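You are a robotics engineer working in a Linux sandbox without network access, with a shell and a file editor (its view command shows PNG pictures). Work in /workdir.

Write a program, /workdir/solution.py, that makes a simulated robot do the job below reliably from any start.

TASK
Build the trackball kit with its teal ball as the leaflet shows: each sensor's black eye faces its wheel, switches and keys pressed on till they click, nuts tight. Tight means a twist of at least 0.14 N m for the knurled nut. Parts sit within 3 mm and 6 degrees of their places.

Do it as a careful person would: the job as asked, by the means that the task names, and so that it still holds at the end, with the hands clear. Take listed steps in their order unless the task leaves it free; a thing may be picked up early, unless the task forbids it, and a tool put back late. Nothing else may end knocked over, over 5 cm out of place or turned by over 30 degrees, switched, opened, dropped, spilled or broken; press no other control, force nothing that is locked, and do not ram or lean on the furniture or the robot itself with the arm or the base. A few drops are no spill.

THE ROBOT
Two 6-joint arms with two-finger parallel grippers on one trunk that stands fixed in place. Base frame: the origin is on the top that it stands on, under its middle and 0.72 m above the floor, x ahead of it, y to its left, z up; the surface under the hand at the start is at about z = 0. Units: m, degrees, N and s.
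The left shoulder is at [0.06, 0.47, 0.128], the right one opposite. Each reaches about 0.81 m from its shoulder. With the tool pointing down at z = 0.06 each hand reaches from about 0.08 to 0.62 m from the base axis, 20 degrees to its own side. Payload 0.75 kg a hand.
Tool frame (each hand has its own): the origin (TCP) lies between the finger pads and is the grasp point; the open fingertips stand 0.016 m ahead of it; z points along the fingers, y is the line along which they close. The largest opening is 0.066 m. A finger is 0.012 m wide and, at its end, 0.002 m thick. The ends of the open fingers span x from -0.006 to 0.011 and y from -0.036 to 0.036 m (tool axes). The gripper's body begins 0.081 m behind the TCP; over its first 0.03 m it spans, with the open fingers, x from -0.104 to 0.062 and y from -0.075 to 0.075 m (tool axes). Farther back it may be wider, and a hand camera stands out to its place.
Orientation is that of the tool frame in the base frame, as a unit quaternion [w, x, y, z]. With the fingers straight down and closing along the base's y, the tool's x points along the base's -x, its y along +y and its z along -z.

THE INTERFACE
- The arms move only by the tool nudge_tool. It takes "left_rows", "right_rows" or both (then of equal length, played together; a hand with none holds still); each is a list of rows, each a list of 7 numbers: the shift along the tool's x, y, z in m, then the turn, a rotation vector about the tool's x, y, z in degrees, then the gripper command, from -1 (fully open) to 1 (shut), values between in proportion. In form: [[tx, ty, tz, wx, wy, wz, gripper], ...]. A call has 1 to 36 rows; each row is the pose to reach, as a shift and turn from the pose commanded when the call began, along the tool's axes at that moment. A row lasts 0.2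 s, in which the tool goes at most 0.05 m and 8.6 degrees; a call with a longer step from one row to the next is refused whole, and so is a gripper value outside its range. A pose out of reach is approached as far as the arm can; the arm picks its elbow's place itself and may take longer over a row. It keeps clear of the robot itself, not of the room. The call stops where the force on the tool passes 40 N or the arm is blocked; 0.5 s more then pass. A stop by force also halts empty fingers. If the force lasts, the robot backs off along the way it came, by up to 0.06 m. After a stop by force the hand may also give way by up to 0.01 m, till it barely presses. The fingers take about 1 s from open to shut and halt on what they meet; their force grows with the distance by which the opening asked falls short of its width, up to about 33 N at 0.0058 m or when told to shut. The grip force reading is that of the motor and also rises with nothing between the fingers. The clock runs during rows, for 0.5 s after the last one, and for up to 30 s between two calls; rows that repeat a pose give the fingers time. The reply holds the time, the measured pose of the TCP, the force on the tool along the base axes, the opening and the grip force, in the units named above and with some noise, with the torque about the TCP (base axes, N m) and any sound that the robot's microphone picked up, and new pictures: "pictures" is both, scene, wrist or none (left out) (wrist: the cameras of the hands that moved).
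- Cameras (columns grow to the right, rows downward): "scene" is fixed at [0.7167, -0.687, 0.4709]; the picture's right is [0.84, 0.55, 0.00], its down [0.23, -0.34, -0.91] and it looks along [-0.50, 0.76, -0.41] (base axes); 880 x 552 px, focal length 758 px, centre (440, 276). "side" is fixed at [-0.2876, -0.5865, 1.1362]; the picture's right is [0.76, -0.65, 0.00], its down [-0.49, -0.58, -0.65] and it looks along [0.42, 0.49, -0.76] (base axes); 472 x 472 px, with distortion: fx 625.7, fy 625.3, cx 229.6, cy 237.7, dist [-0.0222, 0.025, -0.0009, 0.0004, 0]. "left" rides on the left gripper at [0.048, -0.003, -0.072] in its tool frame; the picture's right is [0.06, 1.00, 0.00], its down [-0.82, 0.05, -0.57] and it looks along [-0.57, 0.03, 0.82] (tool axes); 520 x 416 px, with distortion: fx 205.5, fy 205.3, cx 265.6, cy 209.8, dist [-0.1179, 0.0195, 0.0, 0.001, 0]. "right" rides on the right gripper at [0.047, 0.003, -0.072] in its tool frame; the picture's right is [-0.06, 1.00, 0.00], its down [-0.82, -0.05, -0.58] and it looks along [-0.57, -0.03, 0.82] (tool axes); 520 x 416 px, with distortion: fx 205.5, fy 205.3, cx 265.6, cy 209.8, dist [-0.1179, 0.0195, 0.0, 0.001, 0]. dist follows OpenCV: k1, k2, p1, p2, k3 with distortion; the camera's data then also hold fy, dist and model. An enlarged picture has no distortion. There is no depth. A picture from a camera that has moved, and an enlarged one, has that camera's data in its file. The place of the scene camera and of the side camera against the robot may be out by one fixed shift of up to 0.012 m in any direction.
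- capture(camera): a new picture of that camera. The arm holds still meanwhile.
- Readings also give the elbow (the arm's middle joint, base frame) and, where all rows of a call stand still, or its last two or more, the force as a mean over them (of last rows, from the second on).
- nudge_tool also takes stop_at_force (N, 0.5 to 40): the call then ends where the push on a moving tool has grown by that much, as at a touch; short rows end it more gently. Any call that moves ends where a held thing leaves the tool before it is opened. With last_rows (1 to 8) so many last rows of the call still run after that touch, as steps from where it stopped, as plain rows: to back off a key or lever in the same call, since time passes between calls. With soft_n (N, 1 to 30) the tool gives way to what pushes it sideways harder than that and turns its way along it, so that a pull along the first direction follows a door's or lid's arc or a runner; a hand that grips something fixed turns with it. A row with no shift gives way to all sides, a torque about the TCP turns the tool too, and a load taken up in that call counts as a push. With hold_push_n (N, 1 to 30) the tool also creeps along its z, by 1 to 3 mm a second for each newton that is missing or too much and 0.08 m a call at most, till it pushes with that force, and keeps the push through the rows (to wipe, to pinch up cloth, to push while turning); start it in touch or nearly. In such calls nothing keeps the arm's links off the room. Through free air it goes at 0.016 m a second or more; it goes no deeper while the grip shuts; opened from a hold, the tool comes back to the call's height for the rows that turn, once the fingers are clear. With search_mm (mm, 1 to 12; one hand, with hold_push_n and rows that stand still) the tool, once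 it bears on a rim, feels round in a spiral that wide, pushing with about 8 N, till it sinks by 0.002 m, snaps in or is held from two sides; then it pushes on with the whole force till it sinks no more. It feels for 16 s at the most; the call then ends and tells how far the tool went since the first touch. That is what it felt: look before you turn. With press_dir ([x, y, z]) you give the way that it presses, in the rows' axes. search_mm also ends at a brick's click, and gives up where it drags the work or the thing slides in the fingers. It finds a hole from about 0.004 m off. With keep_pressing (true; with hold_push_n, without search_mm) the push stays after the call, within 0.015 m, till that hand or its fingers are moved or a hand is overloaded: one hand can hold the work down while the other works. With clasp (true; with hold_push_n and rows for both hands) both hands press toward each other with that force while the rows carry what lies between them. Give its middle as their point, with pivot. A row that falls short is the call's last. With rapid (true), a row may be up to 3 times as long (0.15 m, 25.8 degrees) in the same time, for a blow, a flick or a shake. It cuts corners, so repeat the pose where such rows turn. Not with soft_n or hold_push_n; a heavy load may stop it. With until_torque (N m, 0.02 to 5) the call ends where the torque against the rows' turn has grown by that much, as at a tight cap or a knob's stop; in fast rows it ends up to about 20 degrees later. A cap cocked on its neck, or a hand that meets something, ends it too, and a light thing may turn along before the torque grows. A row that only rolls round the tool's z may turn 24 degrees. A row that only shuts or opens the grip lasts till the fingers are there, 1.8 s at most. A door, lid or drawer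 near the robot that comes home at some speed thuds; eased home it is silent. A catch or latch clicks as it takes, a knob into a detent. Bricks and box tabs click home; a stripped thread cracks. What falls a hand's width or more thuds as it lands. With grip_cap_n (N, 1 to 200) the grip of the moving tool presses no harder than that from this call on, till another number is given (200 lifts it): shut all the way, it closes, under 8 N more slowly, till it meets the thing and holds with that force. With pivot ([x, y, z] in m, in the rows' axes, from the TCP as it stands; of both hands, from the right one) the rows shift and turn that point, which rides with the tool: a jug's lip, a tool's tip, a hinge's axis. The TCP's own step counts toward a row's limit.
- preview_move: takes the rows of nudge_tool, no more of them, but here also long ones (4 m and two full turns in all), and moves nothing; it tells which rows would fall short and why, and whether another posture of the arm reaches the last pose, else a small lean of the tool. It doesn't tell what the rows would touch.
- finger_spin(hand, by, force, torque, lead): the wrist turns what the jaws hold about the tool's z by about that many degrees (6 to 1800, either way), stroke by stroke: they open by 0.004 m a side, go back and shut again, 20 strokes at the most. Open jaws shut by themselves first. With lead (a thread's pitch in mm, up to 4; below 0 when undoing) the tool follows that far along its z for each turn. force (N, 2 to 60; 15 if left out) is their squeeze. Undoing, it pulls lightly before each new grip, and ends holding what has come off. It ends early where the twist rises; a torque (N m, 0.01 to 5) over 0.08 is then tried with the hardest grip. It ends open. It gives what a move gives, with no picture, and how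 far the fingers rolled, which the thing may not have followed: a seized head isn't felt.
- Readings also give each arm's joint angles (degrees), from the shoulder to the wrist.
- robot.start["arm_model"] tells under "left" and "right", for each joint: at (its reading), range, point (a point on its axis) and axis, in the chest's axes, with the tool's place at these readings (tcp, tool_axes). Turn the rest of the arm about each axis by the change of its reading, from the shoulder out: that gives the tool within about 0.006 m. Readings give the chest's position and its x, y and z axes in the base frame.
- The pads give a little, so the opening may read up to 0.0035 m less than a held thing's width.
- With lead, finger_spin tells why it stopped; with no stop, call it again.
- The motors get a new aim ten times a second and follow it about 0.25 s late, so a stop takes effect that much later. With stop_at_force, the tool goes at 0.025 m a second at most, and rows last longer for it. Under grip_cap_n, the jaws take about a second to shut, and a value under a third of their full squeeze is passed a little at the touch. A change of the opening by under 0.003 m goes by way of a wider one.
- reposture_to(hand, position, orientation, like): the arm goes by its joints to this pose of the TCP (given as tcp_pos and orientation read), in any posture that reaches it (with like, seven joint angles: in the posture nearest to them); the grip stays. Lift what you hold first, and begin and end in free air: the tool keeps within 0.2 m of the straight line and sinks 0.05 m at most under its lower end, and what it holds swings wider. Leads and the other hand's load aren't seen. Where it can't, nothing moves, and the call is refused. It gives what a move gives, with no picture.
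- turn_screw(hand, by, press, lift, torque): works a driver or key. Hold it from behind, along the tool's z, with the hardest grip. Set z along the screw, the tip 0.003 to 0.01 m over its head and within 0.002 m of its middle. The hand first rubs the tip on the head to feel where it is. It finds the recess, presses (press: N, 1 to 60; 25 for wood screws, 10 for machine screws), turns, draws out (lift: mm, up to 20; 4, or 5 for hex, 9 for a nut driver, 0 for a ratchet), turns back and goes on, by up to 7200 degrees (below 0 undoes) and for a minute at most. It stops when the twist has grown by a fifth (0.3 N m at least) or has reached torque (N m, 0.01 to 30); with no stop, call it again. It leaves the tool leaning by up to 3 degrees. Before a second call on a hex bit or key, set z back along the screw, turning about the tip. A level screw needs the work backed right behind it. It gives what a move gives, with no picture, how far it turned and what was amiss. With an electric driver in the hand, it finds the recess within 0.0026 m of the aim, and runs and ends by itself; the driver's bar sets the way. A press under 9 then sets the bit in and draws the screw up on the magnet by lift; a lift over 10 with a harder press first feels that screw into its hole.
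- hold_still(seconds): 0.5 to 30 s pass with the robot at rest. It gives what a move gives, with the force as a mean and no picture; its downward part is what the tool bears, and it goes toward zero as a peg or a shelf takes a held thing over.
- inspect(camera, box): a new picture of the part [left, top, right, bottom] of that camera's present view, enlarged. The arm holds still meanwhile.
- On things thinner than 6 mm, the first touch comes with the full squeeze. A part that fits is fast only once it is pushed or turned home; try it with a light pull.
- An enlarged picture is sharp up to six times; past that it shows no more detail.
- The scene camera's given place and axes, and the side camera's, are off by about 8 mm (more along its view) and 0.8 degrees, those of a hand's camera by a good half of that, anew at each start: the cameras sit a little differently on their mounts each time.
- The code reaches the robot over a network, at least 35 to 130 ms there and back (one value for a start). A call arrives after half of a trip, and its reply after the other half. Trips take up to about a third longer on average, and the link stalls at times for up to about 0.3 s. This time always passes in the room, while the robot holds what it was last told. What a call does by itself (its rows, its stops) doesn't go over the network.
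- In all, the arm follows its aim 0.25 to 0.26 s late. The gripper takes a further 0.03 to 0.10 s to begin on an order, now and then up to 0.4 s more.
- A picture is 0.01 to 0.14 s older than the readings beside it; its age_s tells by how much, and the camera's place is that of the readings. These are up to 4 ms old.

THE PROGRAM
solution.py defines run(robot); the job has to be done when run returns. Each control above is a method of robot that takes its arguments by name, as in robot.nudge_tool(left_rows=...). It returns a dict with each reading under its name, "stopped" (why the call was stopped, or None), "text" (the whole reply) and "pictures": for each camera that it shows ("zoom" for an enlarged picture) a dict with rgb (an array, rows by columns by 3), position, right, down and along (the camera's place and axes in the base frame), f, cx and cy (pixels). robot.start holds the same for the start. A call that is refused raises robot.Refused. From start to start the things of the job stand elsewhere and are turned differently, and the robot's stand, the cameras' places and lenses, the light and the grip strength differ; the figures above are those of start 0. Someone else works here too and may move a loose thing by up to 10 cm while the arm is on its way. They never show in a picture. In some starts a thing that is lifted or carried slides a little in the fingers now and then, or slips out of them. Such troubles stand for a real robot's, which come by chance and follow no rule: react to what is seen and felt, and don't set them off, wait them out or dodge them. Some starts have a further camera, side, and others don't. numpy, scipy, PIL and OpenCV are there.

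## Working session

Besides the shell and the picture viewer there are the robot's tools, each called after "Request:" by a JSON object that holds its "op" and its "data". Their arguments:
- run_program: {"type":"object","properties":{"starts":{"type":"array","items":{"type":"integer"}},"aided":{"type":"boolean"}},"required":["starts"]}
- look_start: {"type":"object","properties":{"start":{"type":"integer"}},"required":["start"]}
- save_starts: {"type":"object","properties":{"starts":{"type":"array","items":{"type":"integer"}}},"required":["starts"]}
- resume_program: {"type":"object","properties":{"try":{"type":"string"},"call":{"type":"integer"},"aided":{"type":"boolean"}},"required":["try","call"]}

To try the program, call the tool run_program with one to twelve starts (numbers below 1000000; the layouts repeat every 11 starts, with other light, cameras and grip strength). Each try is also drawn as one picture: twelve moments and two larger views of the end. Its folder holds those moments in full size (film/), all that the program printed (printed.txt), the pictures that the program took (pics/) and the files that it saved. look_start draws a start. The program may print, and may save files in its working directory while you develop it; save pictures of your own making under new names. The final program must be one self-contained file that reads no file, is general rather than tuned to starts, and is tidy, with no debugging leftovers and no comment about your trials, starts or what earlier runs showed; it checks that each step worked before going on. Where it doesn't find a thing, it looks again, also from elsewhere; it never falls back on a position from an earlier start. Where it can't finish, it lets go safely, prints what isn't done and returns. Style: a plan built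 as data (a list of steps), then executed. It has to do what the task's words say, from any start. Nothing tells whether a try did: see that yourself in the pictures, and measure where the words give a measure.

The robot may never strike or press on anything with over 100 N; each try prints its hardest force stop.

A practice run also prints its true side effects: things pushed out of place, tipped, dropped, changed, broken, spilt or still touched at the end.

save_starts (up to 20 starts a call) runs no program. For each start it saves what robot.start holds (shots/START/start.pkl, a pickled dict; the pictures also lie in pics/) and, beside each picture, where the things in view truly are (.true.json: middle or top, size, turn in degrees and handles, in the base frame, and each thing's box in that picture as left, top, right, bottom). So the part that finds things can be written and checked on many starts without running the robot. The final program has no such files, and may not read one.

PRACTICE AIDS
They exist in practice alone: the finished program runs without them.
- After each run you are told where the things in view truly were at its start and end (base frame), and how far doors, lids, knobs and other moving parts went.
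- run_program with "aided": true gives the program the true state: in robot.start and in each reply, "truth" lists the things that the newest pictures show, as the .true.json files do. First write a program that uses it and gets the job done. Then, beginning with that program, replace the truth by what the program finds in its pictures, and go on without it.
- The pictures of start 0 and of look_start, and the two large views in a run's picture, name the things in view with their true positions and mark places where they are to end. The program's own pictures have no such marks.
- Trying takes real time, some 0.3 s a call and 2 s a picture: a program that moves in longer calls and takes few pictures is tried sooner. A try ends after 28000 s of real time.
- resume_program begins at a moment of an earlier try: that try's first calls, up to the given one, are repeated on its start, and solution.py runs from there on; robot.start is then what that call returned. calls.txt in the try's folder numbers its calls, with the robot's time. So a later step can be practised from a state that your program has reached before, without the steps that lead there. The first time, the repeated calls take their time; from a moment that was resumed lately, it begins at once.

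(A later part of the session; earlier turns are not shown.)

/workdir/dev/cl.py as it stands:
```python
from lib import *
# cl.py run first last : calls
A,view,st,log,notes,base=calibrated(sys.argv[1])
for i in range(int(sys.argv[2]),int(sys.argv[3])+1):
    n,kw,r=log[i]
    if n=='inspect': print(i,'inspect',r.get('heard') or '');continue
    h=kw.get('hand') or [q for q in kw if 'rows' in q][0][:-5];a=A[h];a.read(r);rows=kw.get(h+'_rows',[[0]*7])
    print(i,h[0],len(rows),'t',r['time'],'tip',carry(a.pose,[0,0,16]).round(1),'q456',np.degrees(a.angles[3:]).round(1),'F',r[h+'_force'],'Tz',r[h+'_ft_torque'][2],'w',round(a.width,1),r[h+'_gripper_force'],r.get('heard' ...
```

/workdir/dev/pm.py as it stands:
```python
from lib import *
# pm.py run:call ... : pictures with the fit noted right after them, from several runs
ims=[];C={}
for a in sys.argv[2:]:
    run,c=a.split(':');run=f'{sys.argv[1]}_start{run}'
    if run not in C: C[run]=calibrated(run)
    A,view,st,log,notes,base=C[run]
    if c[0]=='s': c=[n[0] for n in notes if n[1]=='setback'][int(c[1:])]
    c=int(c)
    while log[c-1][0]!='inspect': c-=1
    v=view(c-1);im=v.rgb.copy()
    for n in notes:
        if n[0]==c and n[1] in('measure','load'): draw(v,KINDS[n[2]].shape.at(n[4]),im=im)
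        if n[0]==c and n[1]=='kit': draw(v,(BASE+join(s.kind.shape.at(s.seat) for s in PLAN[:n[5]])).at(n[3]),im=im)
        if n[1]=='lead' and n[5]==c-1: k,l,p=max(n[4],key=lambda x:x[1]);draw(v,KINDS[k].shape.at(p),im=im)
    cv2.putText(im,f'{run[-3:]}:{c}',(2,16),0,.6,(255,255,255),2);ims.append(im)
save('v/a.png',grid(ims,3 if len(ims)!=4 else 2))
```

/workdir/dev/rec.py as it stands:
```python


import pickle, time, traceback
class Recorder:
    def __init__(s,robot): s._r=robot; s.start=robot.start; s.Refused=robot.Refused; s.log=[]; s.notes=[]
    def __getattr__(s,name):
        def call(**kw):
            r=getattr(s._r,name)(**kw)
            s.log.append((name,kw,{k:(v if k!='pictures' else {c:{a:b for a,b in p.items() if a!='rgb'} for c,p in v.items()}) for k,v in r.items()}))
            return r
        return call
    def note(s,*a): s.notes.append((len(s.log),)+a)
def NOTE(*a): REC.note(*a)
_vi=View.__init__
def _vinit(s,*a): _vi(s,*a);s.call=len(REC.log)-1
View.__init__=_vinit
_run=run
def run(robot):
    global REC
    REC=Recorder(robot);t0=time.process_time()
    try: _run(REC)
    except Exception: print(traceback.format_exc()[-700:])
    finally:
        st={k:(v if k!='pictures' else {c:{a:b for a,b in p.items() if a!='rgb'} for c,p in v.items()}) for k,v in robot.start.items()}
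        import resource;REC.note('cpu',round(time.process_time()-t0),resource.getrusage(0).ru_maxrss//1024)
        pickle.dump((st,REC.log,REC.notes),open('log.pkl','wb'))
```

View /workdir/dev/v/a.png

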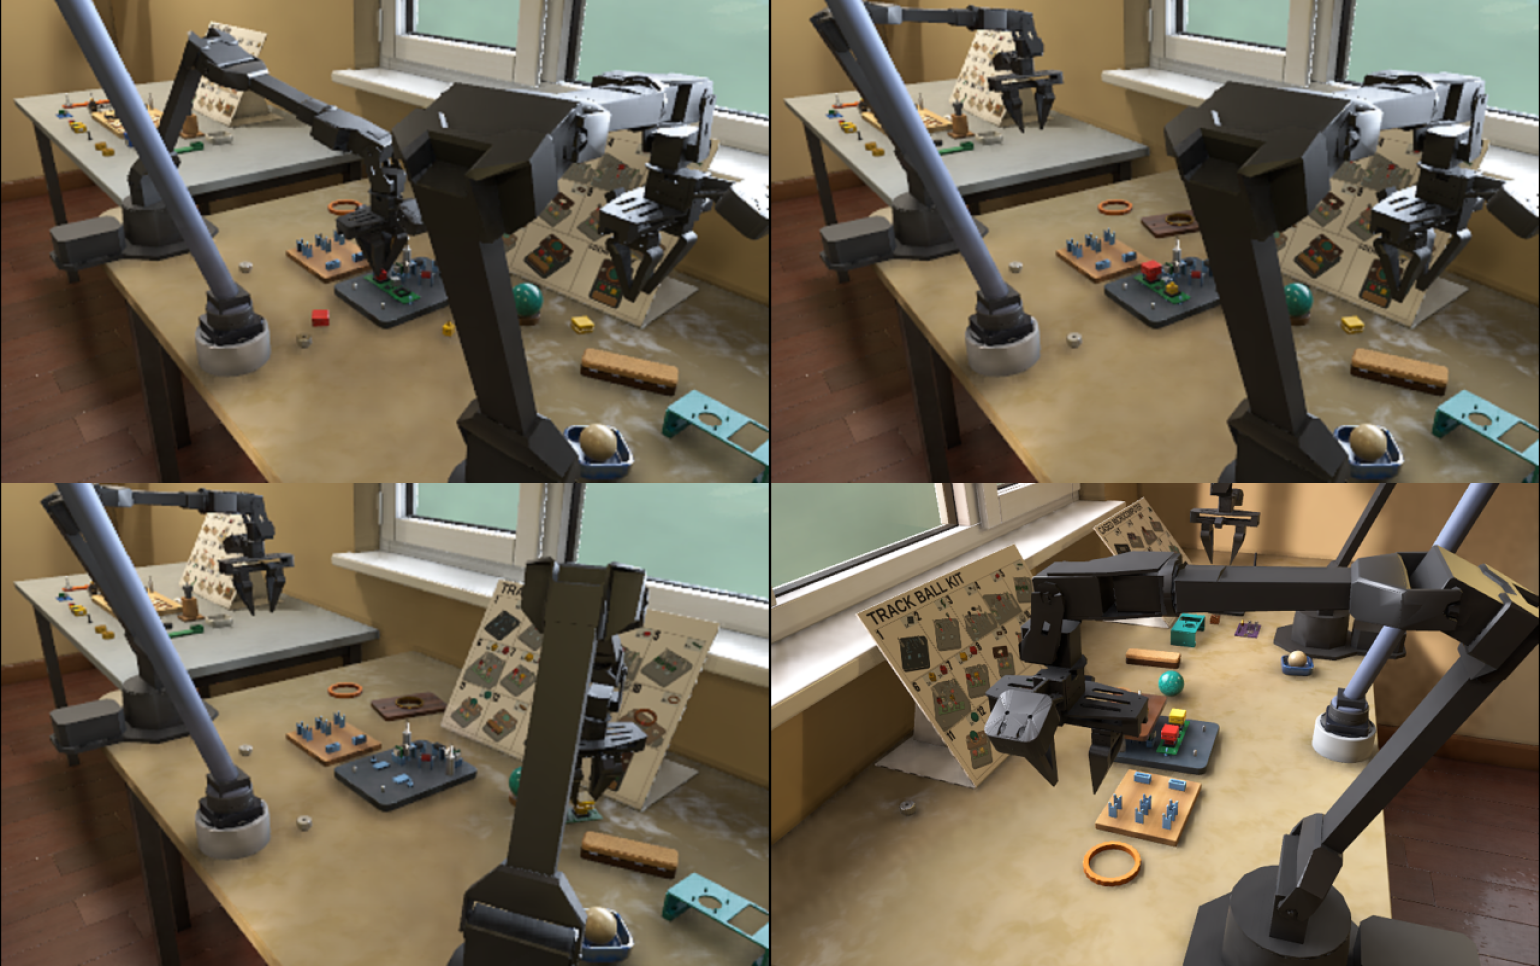

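```bash
cd /workdir/dev; python lg.py 022_start221 "yellow key" route,grasp,load,sink,info,press | head -2 | cut -c1-1500; python cl.py 022_start221 666 684; for s in 220 221 223 224 225 226 227 228 229 230; do python lg.py 022_start$s "key,w switch,d switch" info,press | sed 's/INFO follow[^;]*;//g; s/ F[^;]*;/;/g; s/INFO//g' | cut -c1-420; done
```

```text
== yellow key right c3 w26 g7.0 7.0  @639; grasp [0.5 0.2 -0.4 0.4 2.5 0.0]; load 0.78 [2.2 -0.3 -1.5 0.6 4.7 0.2] @659; load 0.77 [2.1 -0.3 -1.4 0.6 3.0 0.1] @663; sink p0(-0.3 0.0 11.2); p0(2.2 -1.9 8.2); p0(0.5 -0.8 5.8); p0(-0.3 -0.8 2.7); p0(0.2 0.0 1.1); p2(0.3 0.2 0.6); p2(0.4 0.4 -1.0); p4(0.5 0.6 -0.9); p6(0.7 0.5 -1.0); load 0.77 [2.2 -0.2 -1.5 0.2 3.3 -0.0] @674; INFO left -0.9 ; press 7 0.7 0.2 -1.1  F1.9 3.4 14.3; press 10 0.7 0.1 -1.1  F2.3 4.0 16.2; press 13 0.8 -0.1 -1.0  F1.5 3.6 18.7; press 17 1.0 -0.4 -1.2  F1.7 1.9 21.9; press 21 1.1 -0.6 -1.2  F1.4 3.8 26.5; load 0.76 [2.2 -0.2 -1.5 0.3 3.2 0.0] @685; sink p0(-0.0 0.3 11.8); p0(-0.0 0.2 9.7); p2(0.1 0.5 9.2); p4(0.4 0.7 9.1); p6(0.4 0.7 8.7); load 0.77 [2.2 -0.2 -1.5 0.3 3.5 0.1] @692; INFO left 8.7 snap; load 0.77 [2.3 -0.2 -1.6 0.4 3.8 0.1] @698; sink p0(0.3 0.1 12.3); p0(0.5 0.4 11.1); p0(0.5 0.5 9.7); p2(0.5 0.6 9.5); p4(0.6 0.8 9.0); p6(0.6 0.8 8.8); load 0.76 [2.3 -0.2 -1.6 0.4 3.9 0.1] @706; INFO left 8.8 snap; load 0.76 [2.3 -0.2 -1.6 0.4 3.9 0.1] @712; INFO follow 0.2 0.2 -0.5 -0.4 0.0 0.0 0.0; INFO follow 0.2 0.3 -0.5 0.4 -0.0 0.0 0.0; sink p2(1.0 2.9 16.4); p4(0.9 2.8 16.3); 
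666 r 1 t 837.2 tip [279.6 -25.5  47.8] q456 [-3.2 70.1 30.1] F [0.5, -0.2, 3.2] Tz -0.07 w 25.3 32.9  
667 r 1 t 838.1 tip [278.8 -25.5  44.7] q456 [-3.4 69.6 29.9] F [-1.7, -2.8, 2.0] Tz 0.08 w 25.3 32.9  
668 r 1 t 838.8 tip [279.3 -24.7  43.1] q456 [-3.3 69.2 29.9] F [0.2, 1.1, 4.1] Tz -0.09 w 25.3 32.9  
669 r 1 t 839.6 tip [279.4 -24.5  42.6] q456 [-3.3 69.  30. ] F [0.6, 0.7, 4.6] Tz -0.11 w 25.3 32.8  
670 r 1 t 840.3 tip [279.5 -24.3  41. ] q456 [-3.2 68.6 29.9] F [3.1, 4.7, 10.2] Tz -0.13 w 25.3 32.9  
671 r 1 t 841.1 tip [279.6 -24.1  41.1] q456 [-3.3 68.3 30. ] F [2.0, 4.5, 9.8] Tz -0.1 w 25.3 33.0  
672 r 1 t 841.9 tip [279.8 -24.2  41. ] q456 [-3.  68.2 29.9] F [2.0, 4.6, 12.6] Tz 0.06 w 25.3 33.4  
673 inspect 
674 r 1 t 842.8 tip [279.8 -24.4  40.9] q456 [-2.8 67.9 29.5] F [1.9, 3.4, 14.3] Tz 0.09 w 25.3 33.5  
675 r 1 t 843.5 tip [279.9 -24.6  40.8] q456 [-2.7 67.5 29.5] F [2.3, 4.0, 16.2] Tz -0.11 w 25.3 33.3  
676 r 1 t 844.3 tip [279.9 -24.8  41. ] q456 [-2.5 67.4 29.5] F [1.5, 3.6, 18.7] Tz -0.13 w 25.3 32.9  
677 r 1 t 845.0 tip [280.1 -25.1  40.8] q456 [-2.1 67.3 28.9] F [1.7, 1.9, 21.9] Tz 0.04 w 25.3 32.9  
678 r 1 t 845.8 tip [280.2 -25.2  40.7] q456 [-1.7 67.1 29. ] F [1.4, 3.8, 26.5] Tz -0.09 w 25.3 33.4  
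679 r 7 t 847.8 tip [279.2 -26.6  50.2] q456 [-1.4 69.4 29. ] F [1.7, 6.1, -0.7] Tz -0.04 w 25.3 32.7 snap 
680 r 4 t 849.1 tip [279.1 -26.2  63.4] q456 [-2.1 73.1 29.2] F [-2.3, -6.5, -1.3] Tz 0.05 w 25.3 33.0  
681 r 1 t 849.9 tip [279.1 -25.1  59.8] q456 [-2.3 72.2 28.9] F [-0.6, -1.1, 1.6] Tz 0.12 w 25.3 33.1  
682 r 1 t 850.8 tip [278.7 -24.8  57.2] q456 [-2.4 71.6 29. ] F [-0.1, 1.2, 2.1] Tz -0.02 w 25.3 33.2  
683 r 1 t 851.5 tip [280.8 -25.5  55.8] q456 [-1.8 71.5 29.1] F [-0.8, 0.4, 3.1] Tz -0.1 w 25.3 33.7  
684 inspect 
 left -0.1 snap; press 7 -0.4 0.1 -0.1 ;  left 0.7 snap; press 7 0.4 -0.2 0.7 ;  left 0.7 snap; press 7 0.0 0.3 0.6 ;  left -0.6 snap; press 7 0.1 0.0 -0.5 ; 
 left -0.0 snap; press 7 0.2 0.2 -0.0 ;  left -1.4 snap; press 7 1.2 -0.5 -1.5 ;  left 0.5 snap; press 7 -0.0 -0.1 0.5 ;  left -0.9 ; press 7 0.7 0.2 -1.1 ; press 10 0.7 0.1 -1.1 ; press 13 0.8 -0.1 -1.0 ; press 17 1.0 -0.4 -1.2 ; press 21 1.1 -0.6 -1.2 ;  left 8.7 snap;  left 8.8 snap;           
 left 0.7 snap; press 7 0.8 -0.3 0.7 ;  left -0.6 snap; press 7 1.0 -0.5 -0.7 ;  left 0.2 snap; press 7 0.3 0.1 0.1 ;  left 0.2 snap; press 7 -0.1 -0.1 0.3 ; 
 left -0.0 snap; press 7 -0.2 0.5 -0.0 ;  left 0.4 snap; press 7 -0.3 0.3 0.4 ;  left 1.1 snap; press 7 -0.2 -0.4 0.9 ;  left 0.4 snap; press 7 0.1 -0.1 0.3 ; 
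 left -0.0 snap; press 7 -0.0 0.2 -0.0 ;  left 0.7 snap; press 7 0.0 0.4 0.7 ;  left 0.3 snap; press 7 -0.1 0.0 0.4 ;  left -0.6 snap; press 7 -0.2 0.2 -0.7 ; 
 left -0.0 snap; press 7 0.3 0.1 -0.0 ;  left -1.0 snap; press 7 -0.2 -0.5 -1.0 ;    left 1.0 snap; press 7 0.3 -0.3 0.9 ;  left 0.7 snap; press 7 0.1 0.5 0.5 ; 
 left -0.1 snap; press 7 0.3 -0.7 -0.1 ;  left -0.9 snap; press 7 -0.3 -0.3 -1.0 ;  left -0.4 snap; press 7 0.7 0.6 -0.3 ;  left 0.0 snap; press 7 -0.3 0.1 0.1 ; 
 left -0.3 snap; press 7 0.7 -0.3 -0.5 ;        left -0.4 snap; press 7 0.0 -0.9 -0.5 ;  left 0.1 ; press 7 -0.2 0.6 0.1 ; press 10 -0.1 0.6 0.1 ; press 13 0.1 0.7 0.0 ; press 17 0.4 0.7 -0.1 ; press 21 0.5 0.7 -0.2 ;  left 0.5 snap; press 7 -0.3 0.1 0.6 ;  left 0.6 snap; press 7 -0.7 -0.4 0.5 ; 
 left -0.5 snap; press 7 0.1 0.6 -0.4 ;  left 0.5 snap; press 7 -0.2 -0.7 0.5 ;  left -0.1 snap; press 7 -0.5 -0.1 -0.2 ;  left 0.4 snap; press 7 -0.0 -0.2 0.3 ; 
 left -0.3 snap; press 7 0.4 -0.9 -0.4 ;  left 0.6 snap; press 7 -0.0 -0.4 0.7 ;  left 0.4 snap; press 7 0.2 -0.1 0.6 ;  left 0.0 snap; press 7 -0.3 0.2 0.0 ; 
```

```bash
cd /workdir/dev; python lg.py 022_start222 "second roller" route,measure,grasp,shut,load,kit,setback | head -2 | cut -c1-700; python lg.py 022_start228 "roller,idler" route,grasp,shut,setback | cut -c1-260; python cl.py 022_start222 280 286;  python cl.py 022_start228 616 622; python pm.py 022 222:280 222:287 222:292 228:616 228:623 228:630
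```

```text
== second roller left c5 w12 g7.0 4.5  @270; meas 0.60 z31.6 [-0.5 0.3 -0.5 0.5 -0.0 0.2] @274; meas 0.62 z31.8 [0.1 -0.2 0.2 -0.3 -0.3 -0.0] @276; meas 0.62 z31.9 [-0.0 0.2 0.1 -0.1 -0.0 0.0] @280; grasp [0.9 -2.5 -0.3 -0.4 -0.4 0.0]; shut 11.7; load 0.61 [-4.2 0.8 -1.5 3.5 -7.7 -6.3] @286; kit 0.05 [0.8 7.2 -0.4 0.1 0.0 -1.3]; SETBACK the base is not where it was seen @287; 

== first roller left c8 w12 g7.0 7.0  @266; grasp [0.5 1.9 -1.2 -0.7 -0.6 -0.3]; shut 10.5; SETBACK no hand can get hold of the slotted roller @346; 
== second roller left c5 w12 g7.0 4.5  @551; grasp [1.0 -0.0 0.2 -0.1 0.0 0.1]; shut 10.9; 
== idler left c6 w12 g7.0 7.0  @604; grasp [-0.7 -0.0 0.5 -2.1 -1.0 -0.2]; shut 11.5; SETBACK the base is not where it was seen @623; 
== idler left c14 w12 g7.0 7.0 RELAY 172.0 34.0 @646; grasp [-0.7 0.6 -0.4 0.1 0.4 0.1]; shut 10.4; SETBACK no hand can get hold of the idler @672; 
== idler right c3 w12 g7.0 7.0  @685; grasp [0.6 0.3 -0.2 -1.2 0.2 0.0]; shut 10.4; 
280 l 1 t 412.2 tip [230.7 245.5  28.6] q456 [ -1.4  49.4 153.4] F [1.5, 0.6, 3.9] Tz -0.08 w 25.8 0.0  
281 l 1 t 413.1 tip [231.2 244.7  28.1] q456 [ -1.3  49.  153.4] F [3.3, -0.9, 0.0] Tz -0.11 w 25.8 0.1  
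282 l 1 t 414.3 tip [231.4 244.2  28.1] q456 [ -1.3  48.9 153.6] F [2.4, -0.8, 1.0] Tz -0.06 w 11.7 24.8  
283 l 7 t 416.4 tip [228.6 246.6  41. ] q456 [ -1.1  52.3 153.6] F [-1.7, 3.0, -3.5] Tz 0.0 w 11.7 25.0  
284 l 28 t 422.7 tip [352.9  20.2  67.4] q456 [-1.2 83.3 58.3] F [4.0, -0.7, 4.7] Tz 0.18 w 12.4 25.0  
285 inspect 
286 inspect 
616 l 1 t 792.2 tip [284.1 209.8  28.9] q456 [ -2.2  50.  -27.8] F [4.3, -4.2, -2.5] Tz 0.05 w 25.9 0.1  
617 l 1 t 793.2 tip [284.4 209.1  29.5] q456 [ -2.1  50.  -27.9] F [3.1, -4.0, 0.0] Tz 0.02 w 11.5 32.0  
618 l 7 t 795.2 tip [284.8 208.6  46.3] q456 [ -2.2  53.2 -28.2] F [2.2, -3.4, -2.0] Tz 0.0 w 11.5 32.1  
619 l 17 t 799.3 tip [308.2  85.6  65.7] q456 [ -3.   68.3 -95.6] F [-5.4, 10.4, -3.4] Tz 0.07 w 11.5 32.5  
620 l 16 t 803.1 tip [359.2 -13.4  63.3] q456 [  -4.7   91.8 -159.8] F [3.9, 6.0, -0.4] Tz 0.2 w 11.4 32.1  
621 inspect 
622 inspect 
```

View /workdir/dev/v/a.png

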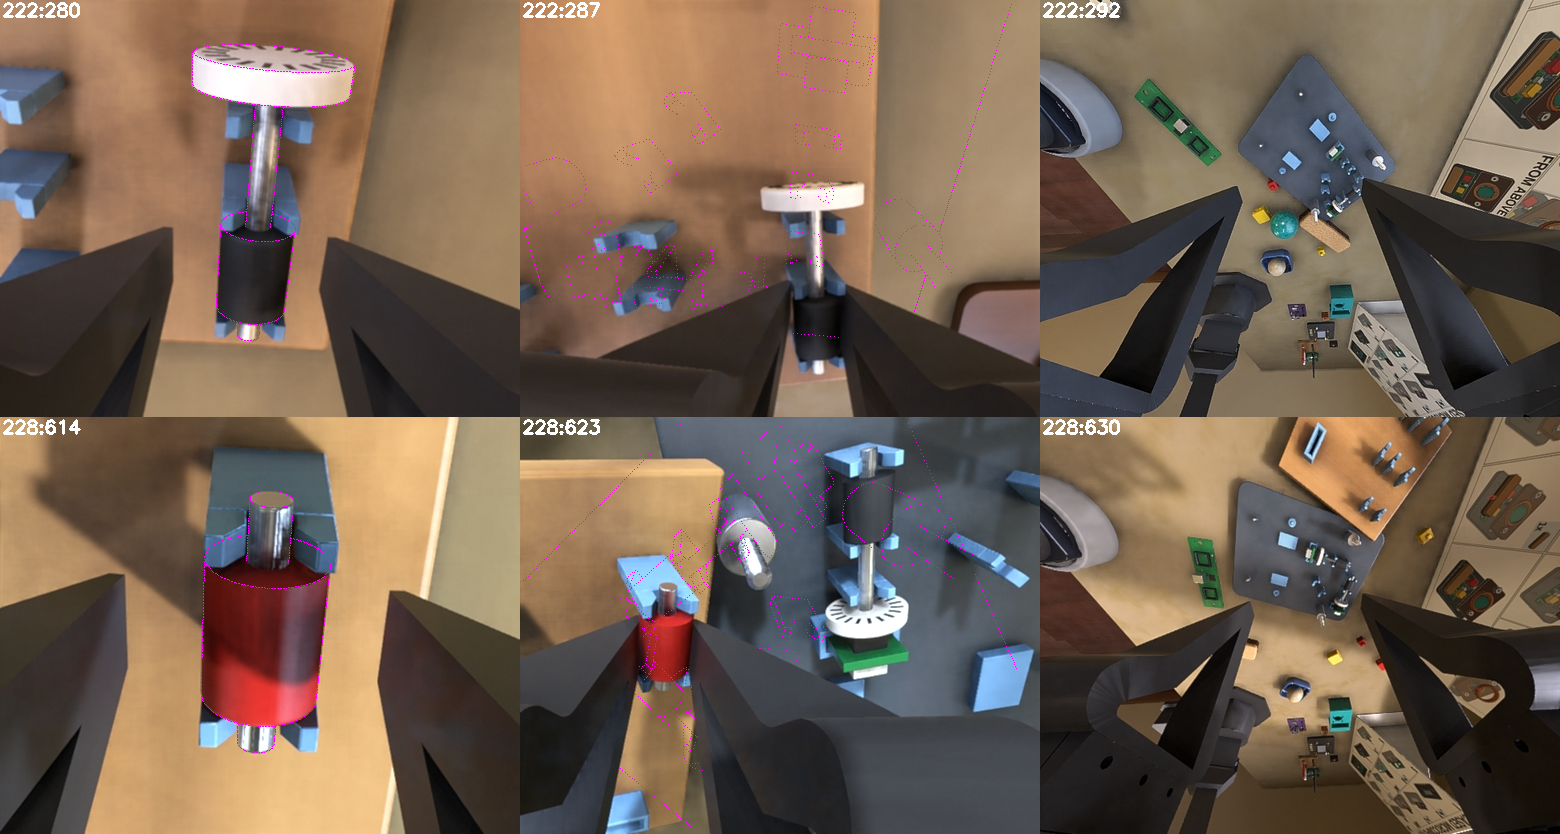

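```bash
cd /workdir && ls && wc -l src/*.py dev/rec.py && cat src/a_geometry.py src/b_kit.py
```

```text
dev
mont.py
old
pics
runs
shots
solution.py
src
start0
truths.py
v
  207 src/a_geometry.py
   97 src/b_kit.py
  206 src/c_vision.py
  228 src/d_arm.py
   58 src/e_calibration.py
   99 src/f_parts.py
  187 src/g_finding.py
  190 src/h_scout.py
  125 src/i_routes.py
  355 src/j_builder.py
   26 dev/rec.py
 1778 total
import copy
import functools
import itertools
from dataclasses import dataclass, field

import cv2
import numpy as np
from scipy.spatial import ConvexHull
from scipy.spatial.transform import Rotation


# ---------------------------------------------------------------- rigid motions

def rotation(vector):
    return cv2.Rodrigues(np.asarray(vector, float))[0]


def rotvec(matrix):
    return Rotation.from_matrix(matrix[:3, :3]).as_rotvec()


def frame(turn=None, origin=(0, 0, 0)):
    pose = np.eye(4)
    if turn is not None:
        pose[:3, :3] = turn[:3, :3]
    pose[:3, 3] = origin
    return pose


def shift(x=0.0, y=0.0, z=0.0):
    return frame(origin=(x, y, z))


def spin(x=0.0, y=0.0, z=0.0):
    """A turn given as a rotation vector in degrees."""
    return frame(rotation(np.radians([x, y, z])))


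def inverse(pose):
    return frame(pose[:3, :3].T, -pose[:3, :3].T @ pose[:3, 3])


def carry(pose, points):
    return np.asarray(points, float) @ pose[:3, :3].T + pose[:3, 3]


def displaced(pose, twist):
    """The pose shifted by twist[:3] and turned about its own origin by twist[3:]."""
    return frame(rotation(twist[3:]) @ pose[:3, :3], pose[:3, 3] + twist[:3])


def twist_between(start, end):
    return np.r_[end[:3, 3] - start[:3, 3], rotvec(end[:3, :3] @ start[:3, :3].T)]


def unit(vectors):
    vectors = np.asarray(vectors, float)
    return vectors / np.maximum(np.linalg.norm(vectors, axis=-1, keepdims=True), 1e-12)


def length(vector):
    return float(np.linalg.norm(vector))


def heading(pose):
    return float(np.degrees(np.arctan2(pose[1, 0], pose[0, 0])))


def levelled(pose):
    return shift(*pose[:2, 3]) @ spin(z=heading(pose))


def spread(x, y, z, about_x, about_y, about_z):
    """Standard deviations of a pose, from millimetres and degrees."""
    return np.r_[x, y, z, np.radians([about_x, about_y, about_z])]


# ---------------------------------------------------------------- solid shapes

class Shape:
    """Convex solids, which hide and collide, and edges, which show in pictures.

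    An edge is a row of its two ends and the normals of its two faces, a flag
    for rounded surfaces (these show only as an outline) and a weight.
    """

    def __init__(self, edges=(), solids=()):
        self.edges = np.array(edges, float).reshape(-1, 14)
        self.solids = list(solids)

    def __add__(self, other):
        return Shape(np.vstack([self.edges, other.edges]), self.solids + other.solids)

    def at(self, pose):
        turn, edges = pose[:3, :3], self.edges
        moved = np.hstack([carry(pose, edges[:, 0:3]), carry(pose, edges[:, 3:6]),
                           edges[:, 6:9] @ turn.T, edges[:, 9:12] @ turn.T, edges[:, 12:]])
        solids = []
        for corners, normals, limits, paint in self.solids:
            turned = normals @ turn.T
            solids.append((carry(pose, corners), turned, limits + turned @ pose[:3, 3], paint))
        return Shape(moved, solids)

    def only_solids(self):
        return Shape((), self.solids)

    def only_edges(self):
        return Shape(self.edges)

    def corners(self):
        return np.vstack([solid[0] for solid in self.solids])

    def first_hit(self, eye, rays):
        """For unit rays from the eye: the distance to the nearest solid, and its index."""
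        nearest, which = np.full(len(rays), np.inf), np.full(len(rays), -1)
        for index, (corners, normals, limits, _) in enumerate(self.solids):
            middle = corners.mean(0)
            towards = middle - eye
            radius2 = ((corners - middle) ** 2).sum(1).max()
            near = np.flatnonzero(towards @ towards - (rays @ towards) ** 2 < radius2)
            if not len(near):
                continue
            slope = rays[near] @ normals.T
            slope[np.abs(slope) < 1e-9] = 1e-9
            reach = (limits - 0.03 - normals @ eye) / slope
            enter = np.where(slope < 0, reach, 0).max(1)
            leave = np.where(slope > 0, reach, np.inf).min(1)
            hit = (enter < leave) & (enter < nearest[near])
            nearest[near[hit]], which[near[hit]] = enter[hit], index
        return nearest, which


def join(shapes):
    return sum(shapes, Shape())


def rectangle(width, depth, radius=0.0):
    signs = ((1, 1), (-1, 1), (-1, -1), (1, -1))
    arc = np.linspace(0, np.pi / 2, 5) if radius else [0.0]
    return np.array([[sx * (width / 2 - radius) + radius * np.cos(a + k * np.pi / 2),
                      sy * (depth / 2 - radius) + radius * np.sin(a + k * np.pi / 2)]
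                     for k, (sx, sy) in enumerate(signs) for a in arc])


def span(left, right, near, far):
    return np.array([[right, far], [left, far], [left, near], [right, near]])


def teeth(tip, root, count):
    angles = np.arange(2 * count) * np.pi / count
    return np.c_[np.cos(angles), np.sin(angles)] * np.tile([tip, root], count)[:, None]


def circle(radius, sides=24):
    angles = np.arange(sides) * 2 * np.pi / sides
    return radius * (1 + (np.pi / sides) ** 2 / 3) * np.c_[np.cos(angles), np.sin(angles)]


def prism(outline, bottom, top, paint, upper=None, weights=(0.4, 1.0, 1.0)):
    """A convex outline drawn up along z; weights are for foot, side and top edges."""
    count = len(outline)
    low = np.c_[outline, np.full(count, bottom)]
    high = np.c_[outline if upper is None else upper, np.full(count, top)]
    after = (np.arange(count) + 1) % count
    sides = unit(np.cross(low[after] - low, high - low))
    up, edges = np.array([0.0, 0.0, 1.0]), []
    for i, j in enumerate(after):
        rounded = count > 8
        edges += [[*low[i], *low[j], *sides[i], *-up, 0, weights[0]],
                  [*low[j], *high[j], *sides[i], *sides[j], rounded, weights[1]],
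                  [*high[i], *high[j], *sides[i], *up, 0, weights[2]]]
    limits = np.r_[(sides * low).sum(1), top, -bottom]
    solid = (np.vstack([low, high]), np.vstack([sides, up, -up]), limits, paint)
    return Shape([edge for edge in edges if edge[13] > 0], [solid])


def box(width, depth, bottom, top, paint, **options):
    return prism(rectangle(width, depth), bottom, top, paint, **options)


def rod(radius, bottom, top, paint, **options):
    return prism(circle(radius), bottom, top, paint, **options)


def rim(outline, height, weight=1.0, facing=1):
    """An edge drawn on a level face, such as that of an opening."""
    points = np.c_[outline, np.full(len(outline), height)]
    return Shape([[*a, *b, 0, 0, facing, 0, 0, facing, 0, weight]
                  for a, b in zip(points, np.roll(points, -1, 0))])


def hoop(inner, outer, bottom, top, paint, sides=16):
    """The solids of a ring, without edges."""
    a, b = circle(inner, sides), circle(outer, sides)
    return join(prism(np.array([a[i - 1], b[i - 1], b[i], a[i]]), bottom, top, paint).only_solids()
                for i in range(sides))


def globe(radius, paint, count=600):
    heights, angles = np.linspace(-1, 1, count), np.arange(count) * np.pi * (3 - 5 ** 0.5)
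    points = radius * np.c_[np.sqrt(1 - heights ** 2)[:, None] * np.c_[np.cos(angles), np.sin(angles)], heights]
    hull = ConvexHull(points)
    normals, limits = hull.equations[:, :3], -hull.equations[:, 3]
    edges = [[*points[np.delete(corners, k)].ravel(), *normals[face], *normals[other], 1, 1]
             for face, corners in enumerate(hull.simplices)
             for k, other in enumerate(hull.neighbors[face]) if face < other]
    return Shape(edges, [(points, normals, limits, paint)])


# ---------------------------------------------------------------- the kit and the robot's body
# The kit's frame lies on the table midway between the posts; its y points away from the wrist rest.

BASE_TOP, AXLE, BOARD_SEAT, PLATE_SEAT = 15.5, 35.5, 20.5, 47.5
KEY_ROW, KEY_SPACING, POST_SPACING, REST_ROW = -76.0, 28.0, 57.0, -121.1
ALONG_X = spin(y=90)
ROLLER_LINES = (shift(y=24.5), spin(z=-90) @ shift(y=-24.5))
IDLER_LINE = spin(z=45) @ shift(y=-24.5)
ALL_EDGES = (1.0, 1.0, 1.0)


def pair(shape, x, y=0.0):
    return shape.at(shift(-x, y)) + shape.at(shift(x, y))


def forks(*places):
    """Forks along x, for an axle through the origin."""
    root, tip = span(-1.45, 1.45, 2.3, 6), span(-1.45, 1.45, 4.15, 6)
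    prong = (prism(root, -2, 1.2, "blue", weights=(0, 0.7, 0))
             + prism(root, 1.2, 4.5, "blue", upper=tip, weights=(0, 1, 1)))
    fork = box(2.9, 12, -20, -2, "blue", weights=(0.3, 1, 0)) + prong + prong.at(spin(z=180))
    return join(fork.at(shift(x)) for x in places)


def switch_shape(paint):
    return box(14, 14, 0, 13.3, paint) + box(4.9, 4.9, 13.3, 20.8, paint, weights=(0.3, 0.5, 0.5))


def cap_shape(paint):
    return prism(rectangle(26, 26, 2.6), 0, 14.3, paint, upper=rectangle(25.5, 25.5, 2.6))


ROLLER_FORKS, IDLER_FORKS = forks(-9.8, 9.8, 23.5), forks(-9.8, 9.8)
SLOT = box(9.8, 24.8, 0, 13.3, "blue")
POST = (rod(6.9, BASE_TOP, PLATE_SEAT, "steel", weights=(0.2, 0.5, 1))
        + rod(2.45, PLATE_SEAT, 71, "steel", weights=(0, 1, 0)))
PEG = rod(4.9, BASE_TOP, BOARD_SEAT, "blue") + rod(2, BOARD_SEAT, 27.5, "blue", weights=(0, 0.5, 0))
BASE = (prism(rectangle(149.5, 196, 13) + [0, -46.5], 1.5, BASE_TOP, "slate", weights=(0.2, 0.2, 0.5))
        + join((ROLLER_FORKS.at(shift(z=AXLE)) + SLOT.at(shift(42, 0, BASE_TOP))).at(line)
               for line in ROLLER_LINES)
        + IDLER_FORKS.at(IDLER_LINE @ shift(z=AXLE))
        + pair(box(16, 24, BASE_TOP, BOARD_SEAT, "blue"), KEY_SPACING, KEY_ROW)
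        + pair(PEG, 50, KEY_ROW) + pair(POST, POST_SPACING)
        + pair(rod(2.75, BASE_TOP, 24.5, "steel", weights=(0, 0.5, 0)), 40, REST_ROW))

SENSOR = (box(3, 18, 0, 29, "green", weights=(0.7, 1, 1))
          + prism(span(-7.45, -1.5, -4.95, 4.95), 14.8, 24.7, "black", weights=ALL_EDGES)
          + prism(span(1.5, 7.45, -4.95, 4.95), 14.8, 24.7, "white", weights=ALL_EDGES))
ROLLER = (rod(6, -7.5, 7.5, "black", weights=ALL_EDGES) + rod(2, -13.5, 28, "steel", weights=(1, 1, 0))
          + rod(11, 28, 32, "white", weights=ALL_EDGES)).at(ALONG_X)
IDLER = (rod(6, -7.5, 7.5, "red", weights=ALL_EDGES)
         + rod(2, -13.5, 13.5, "steel", weights=ALL_EDGES)).at(ALONG_X)
BOARD = (prism(rectangle(112, 34, 2), 0, 1.6, "green", weights=(0.2, 0.2, 1))
         + pair(box(20.5, 20.5, 1.6, 7, "black") + rim(rectangle(17.3, 17.3), 7, 0.3), KEY_SPACING)
         + pair(rim(circle(2.45), 1.6), 50)
         + prism(span(-5.95, 5.95, 2, 16), 1.6, 14.6, "steel")
         + prism(span(-5, 5, -12, -3), 1.6, 3.1, "black"))
PLATE = (prism(rectangle(142, 94, 8), 0, 10, "walnut").only_edges()
         + join(prism(outline, 0, 10, "walnut").only_solids().at(spin(z=turn)) for turn in (0, 180)
                for outline in (rectangle(43, 94, 8) + [49.5, 0], span(-36, 36, 28, 47),
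                                np.array([[28, 28], [12, 28], [28, 12]]),
                                np.array([[-28, 28], [-28, 12], [-12, 28]])))
         + hoop(26.7, 29.6, 0, 15, "brass") + rod(29.9, 10, 15, "brass").only_edges()
         + rim(circle(26.7, 48), 15) + pair(rim(circle(3), 10), POST_SPACING))
RING = (hoop(30.8, 36.9, 0, 8.6, "orange", sides=24)
        + join(rim(circle(30.8, 48), height, weight) + rim(teeth(38, 37, 24), height, weight)
               for height, weight in ((0, 0.3), (8.6, 1))))
NUT = (rod(10.3, 3, 15, "steel", weights=(0.3, 0.3, 0)) + rod(7, 0, 3, "steel").only_solids()
       + rim(circle(2.9), 15, 2.5) + rim(teeth(10.6, 9.63, 16), 15)
       + rim(circle(2.9), 0, 2.5, -1) + rim(teeth(10.6, 9.63, 16), 3, 1, -1) + rim(circle(7), 0, 0.5, -1))
REST = (prism(rectangle(120, 37.6, 7.6), 0, 15, "walnut", weights=(0.4, 1, 0.4))
        + prism(rectangle(118.8, 36.55, 7.5), 15, 22.1, "cork", weights=(0, 1, 1)))
BALL = globe(26, "teal")
RACK_AXLE = 32.0
RACK = (prism(span(-30, 109, -59.7, 59.7), 0, 12, "wood")
        + join(shape.at(shift(0, y, RACK_AXLE))
               for shape, y in ((ROLLER_FORKS, -40), (ROLLER_FORKS, 0), (IDLER_FORKS, 40)))
        + join(SLOT.at(shift(84, y, 12)) for y in (-28, 28)))

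FINGERTIP = 16.0  # how far the fingers reach ahead of the TCP


def finger_shape(width):
    """Both fingers at an opening, in the tool's frame; only their ends have edges."""
    def section(sign, back, front, inner, outer):
        return span(back, front, *sorted([sign * (width / 2 + inner), sign * (width / 2 + outer)]))

    shape = Shape()
    for sign in (1, -1):
        tip, waist = section(sign, -1.5, 8.5, -0.07, 1.43), section(sign, -12.34, 14.35, 2.96, 15.06)
        shape += prism(waist, -14, FINGERTIP, "finger", upper=tip, weights=(0, 1, 2))
        shape += (prism(section(sign, -24, 21, 5.5, 29), -44, -14, "finger", upper=waist)
                  + prism(section(sign, -27, 31, 6, 31), -64, -44, "finger")
                  + prism(section(sign, -17, 22, 8, 31), -81, -64, "finger")).only_solids()
    return shape
```

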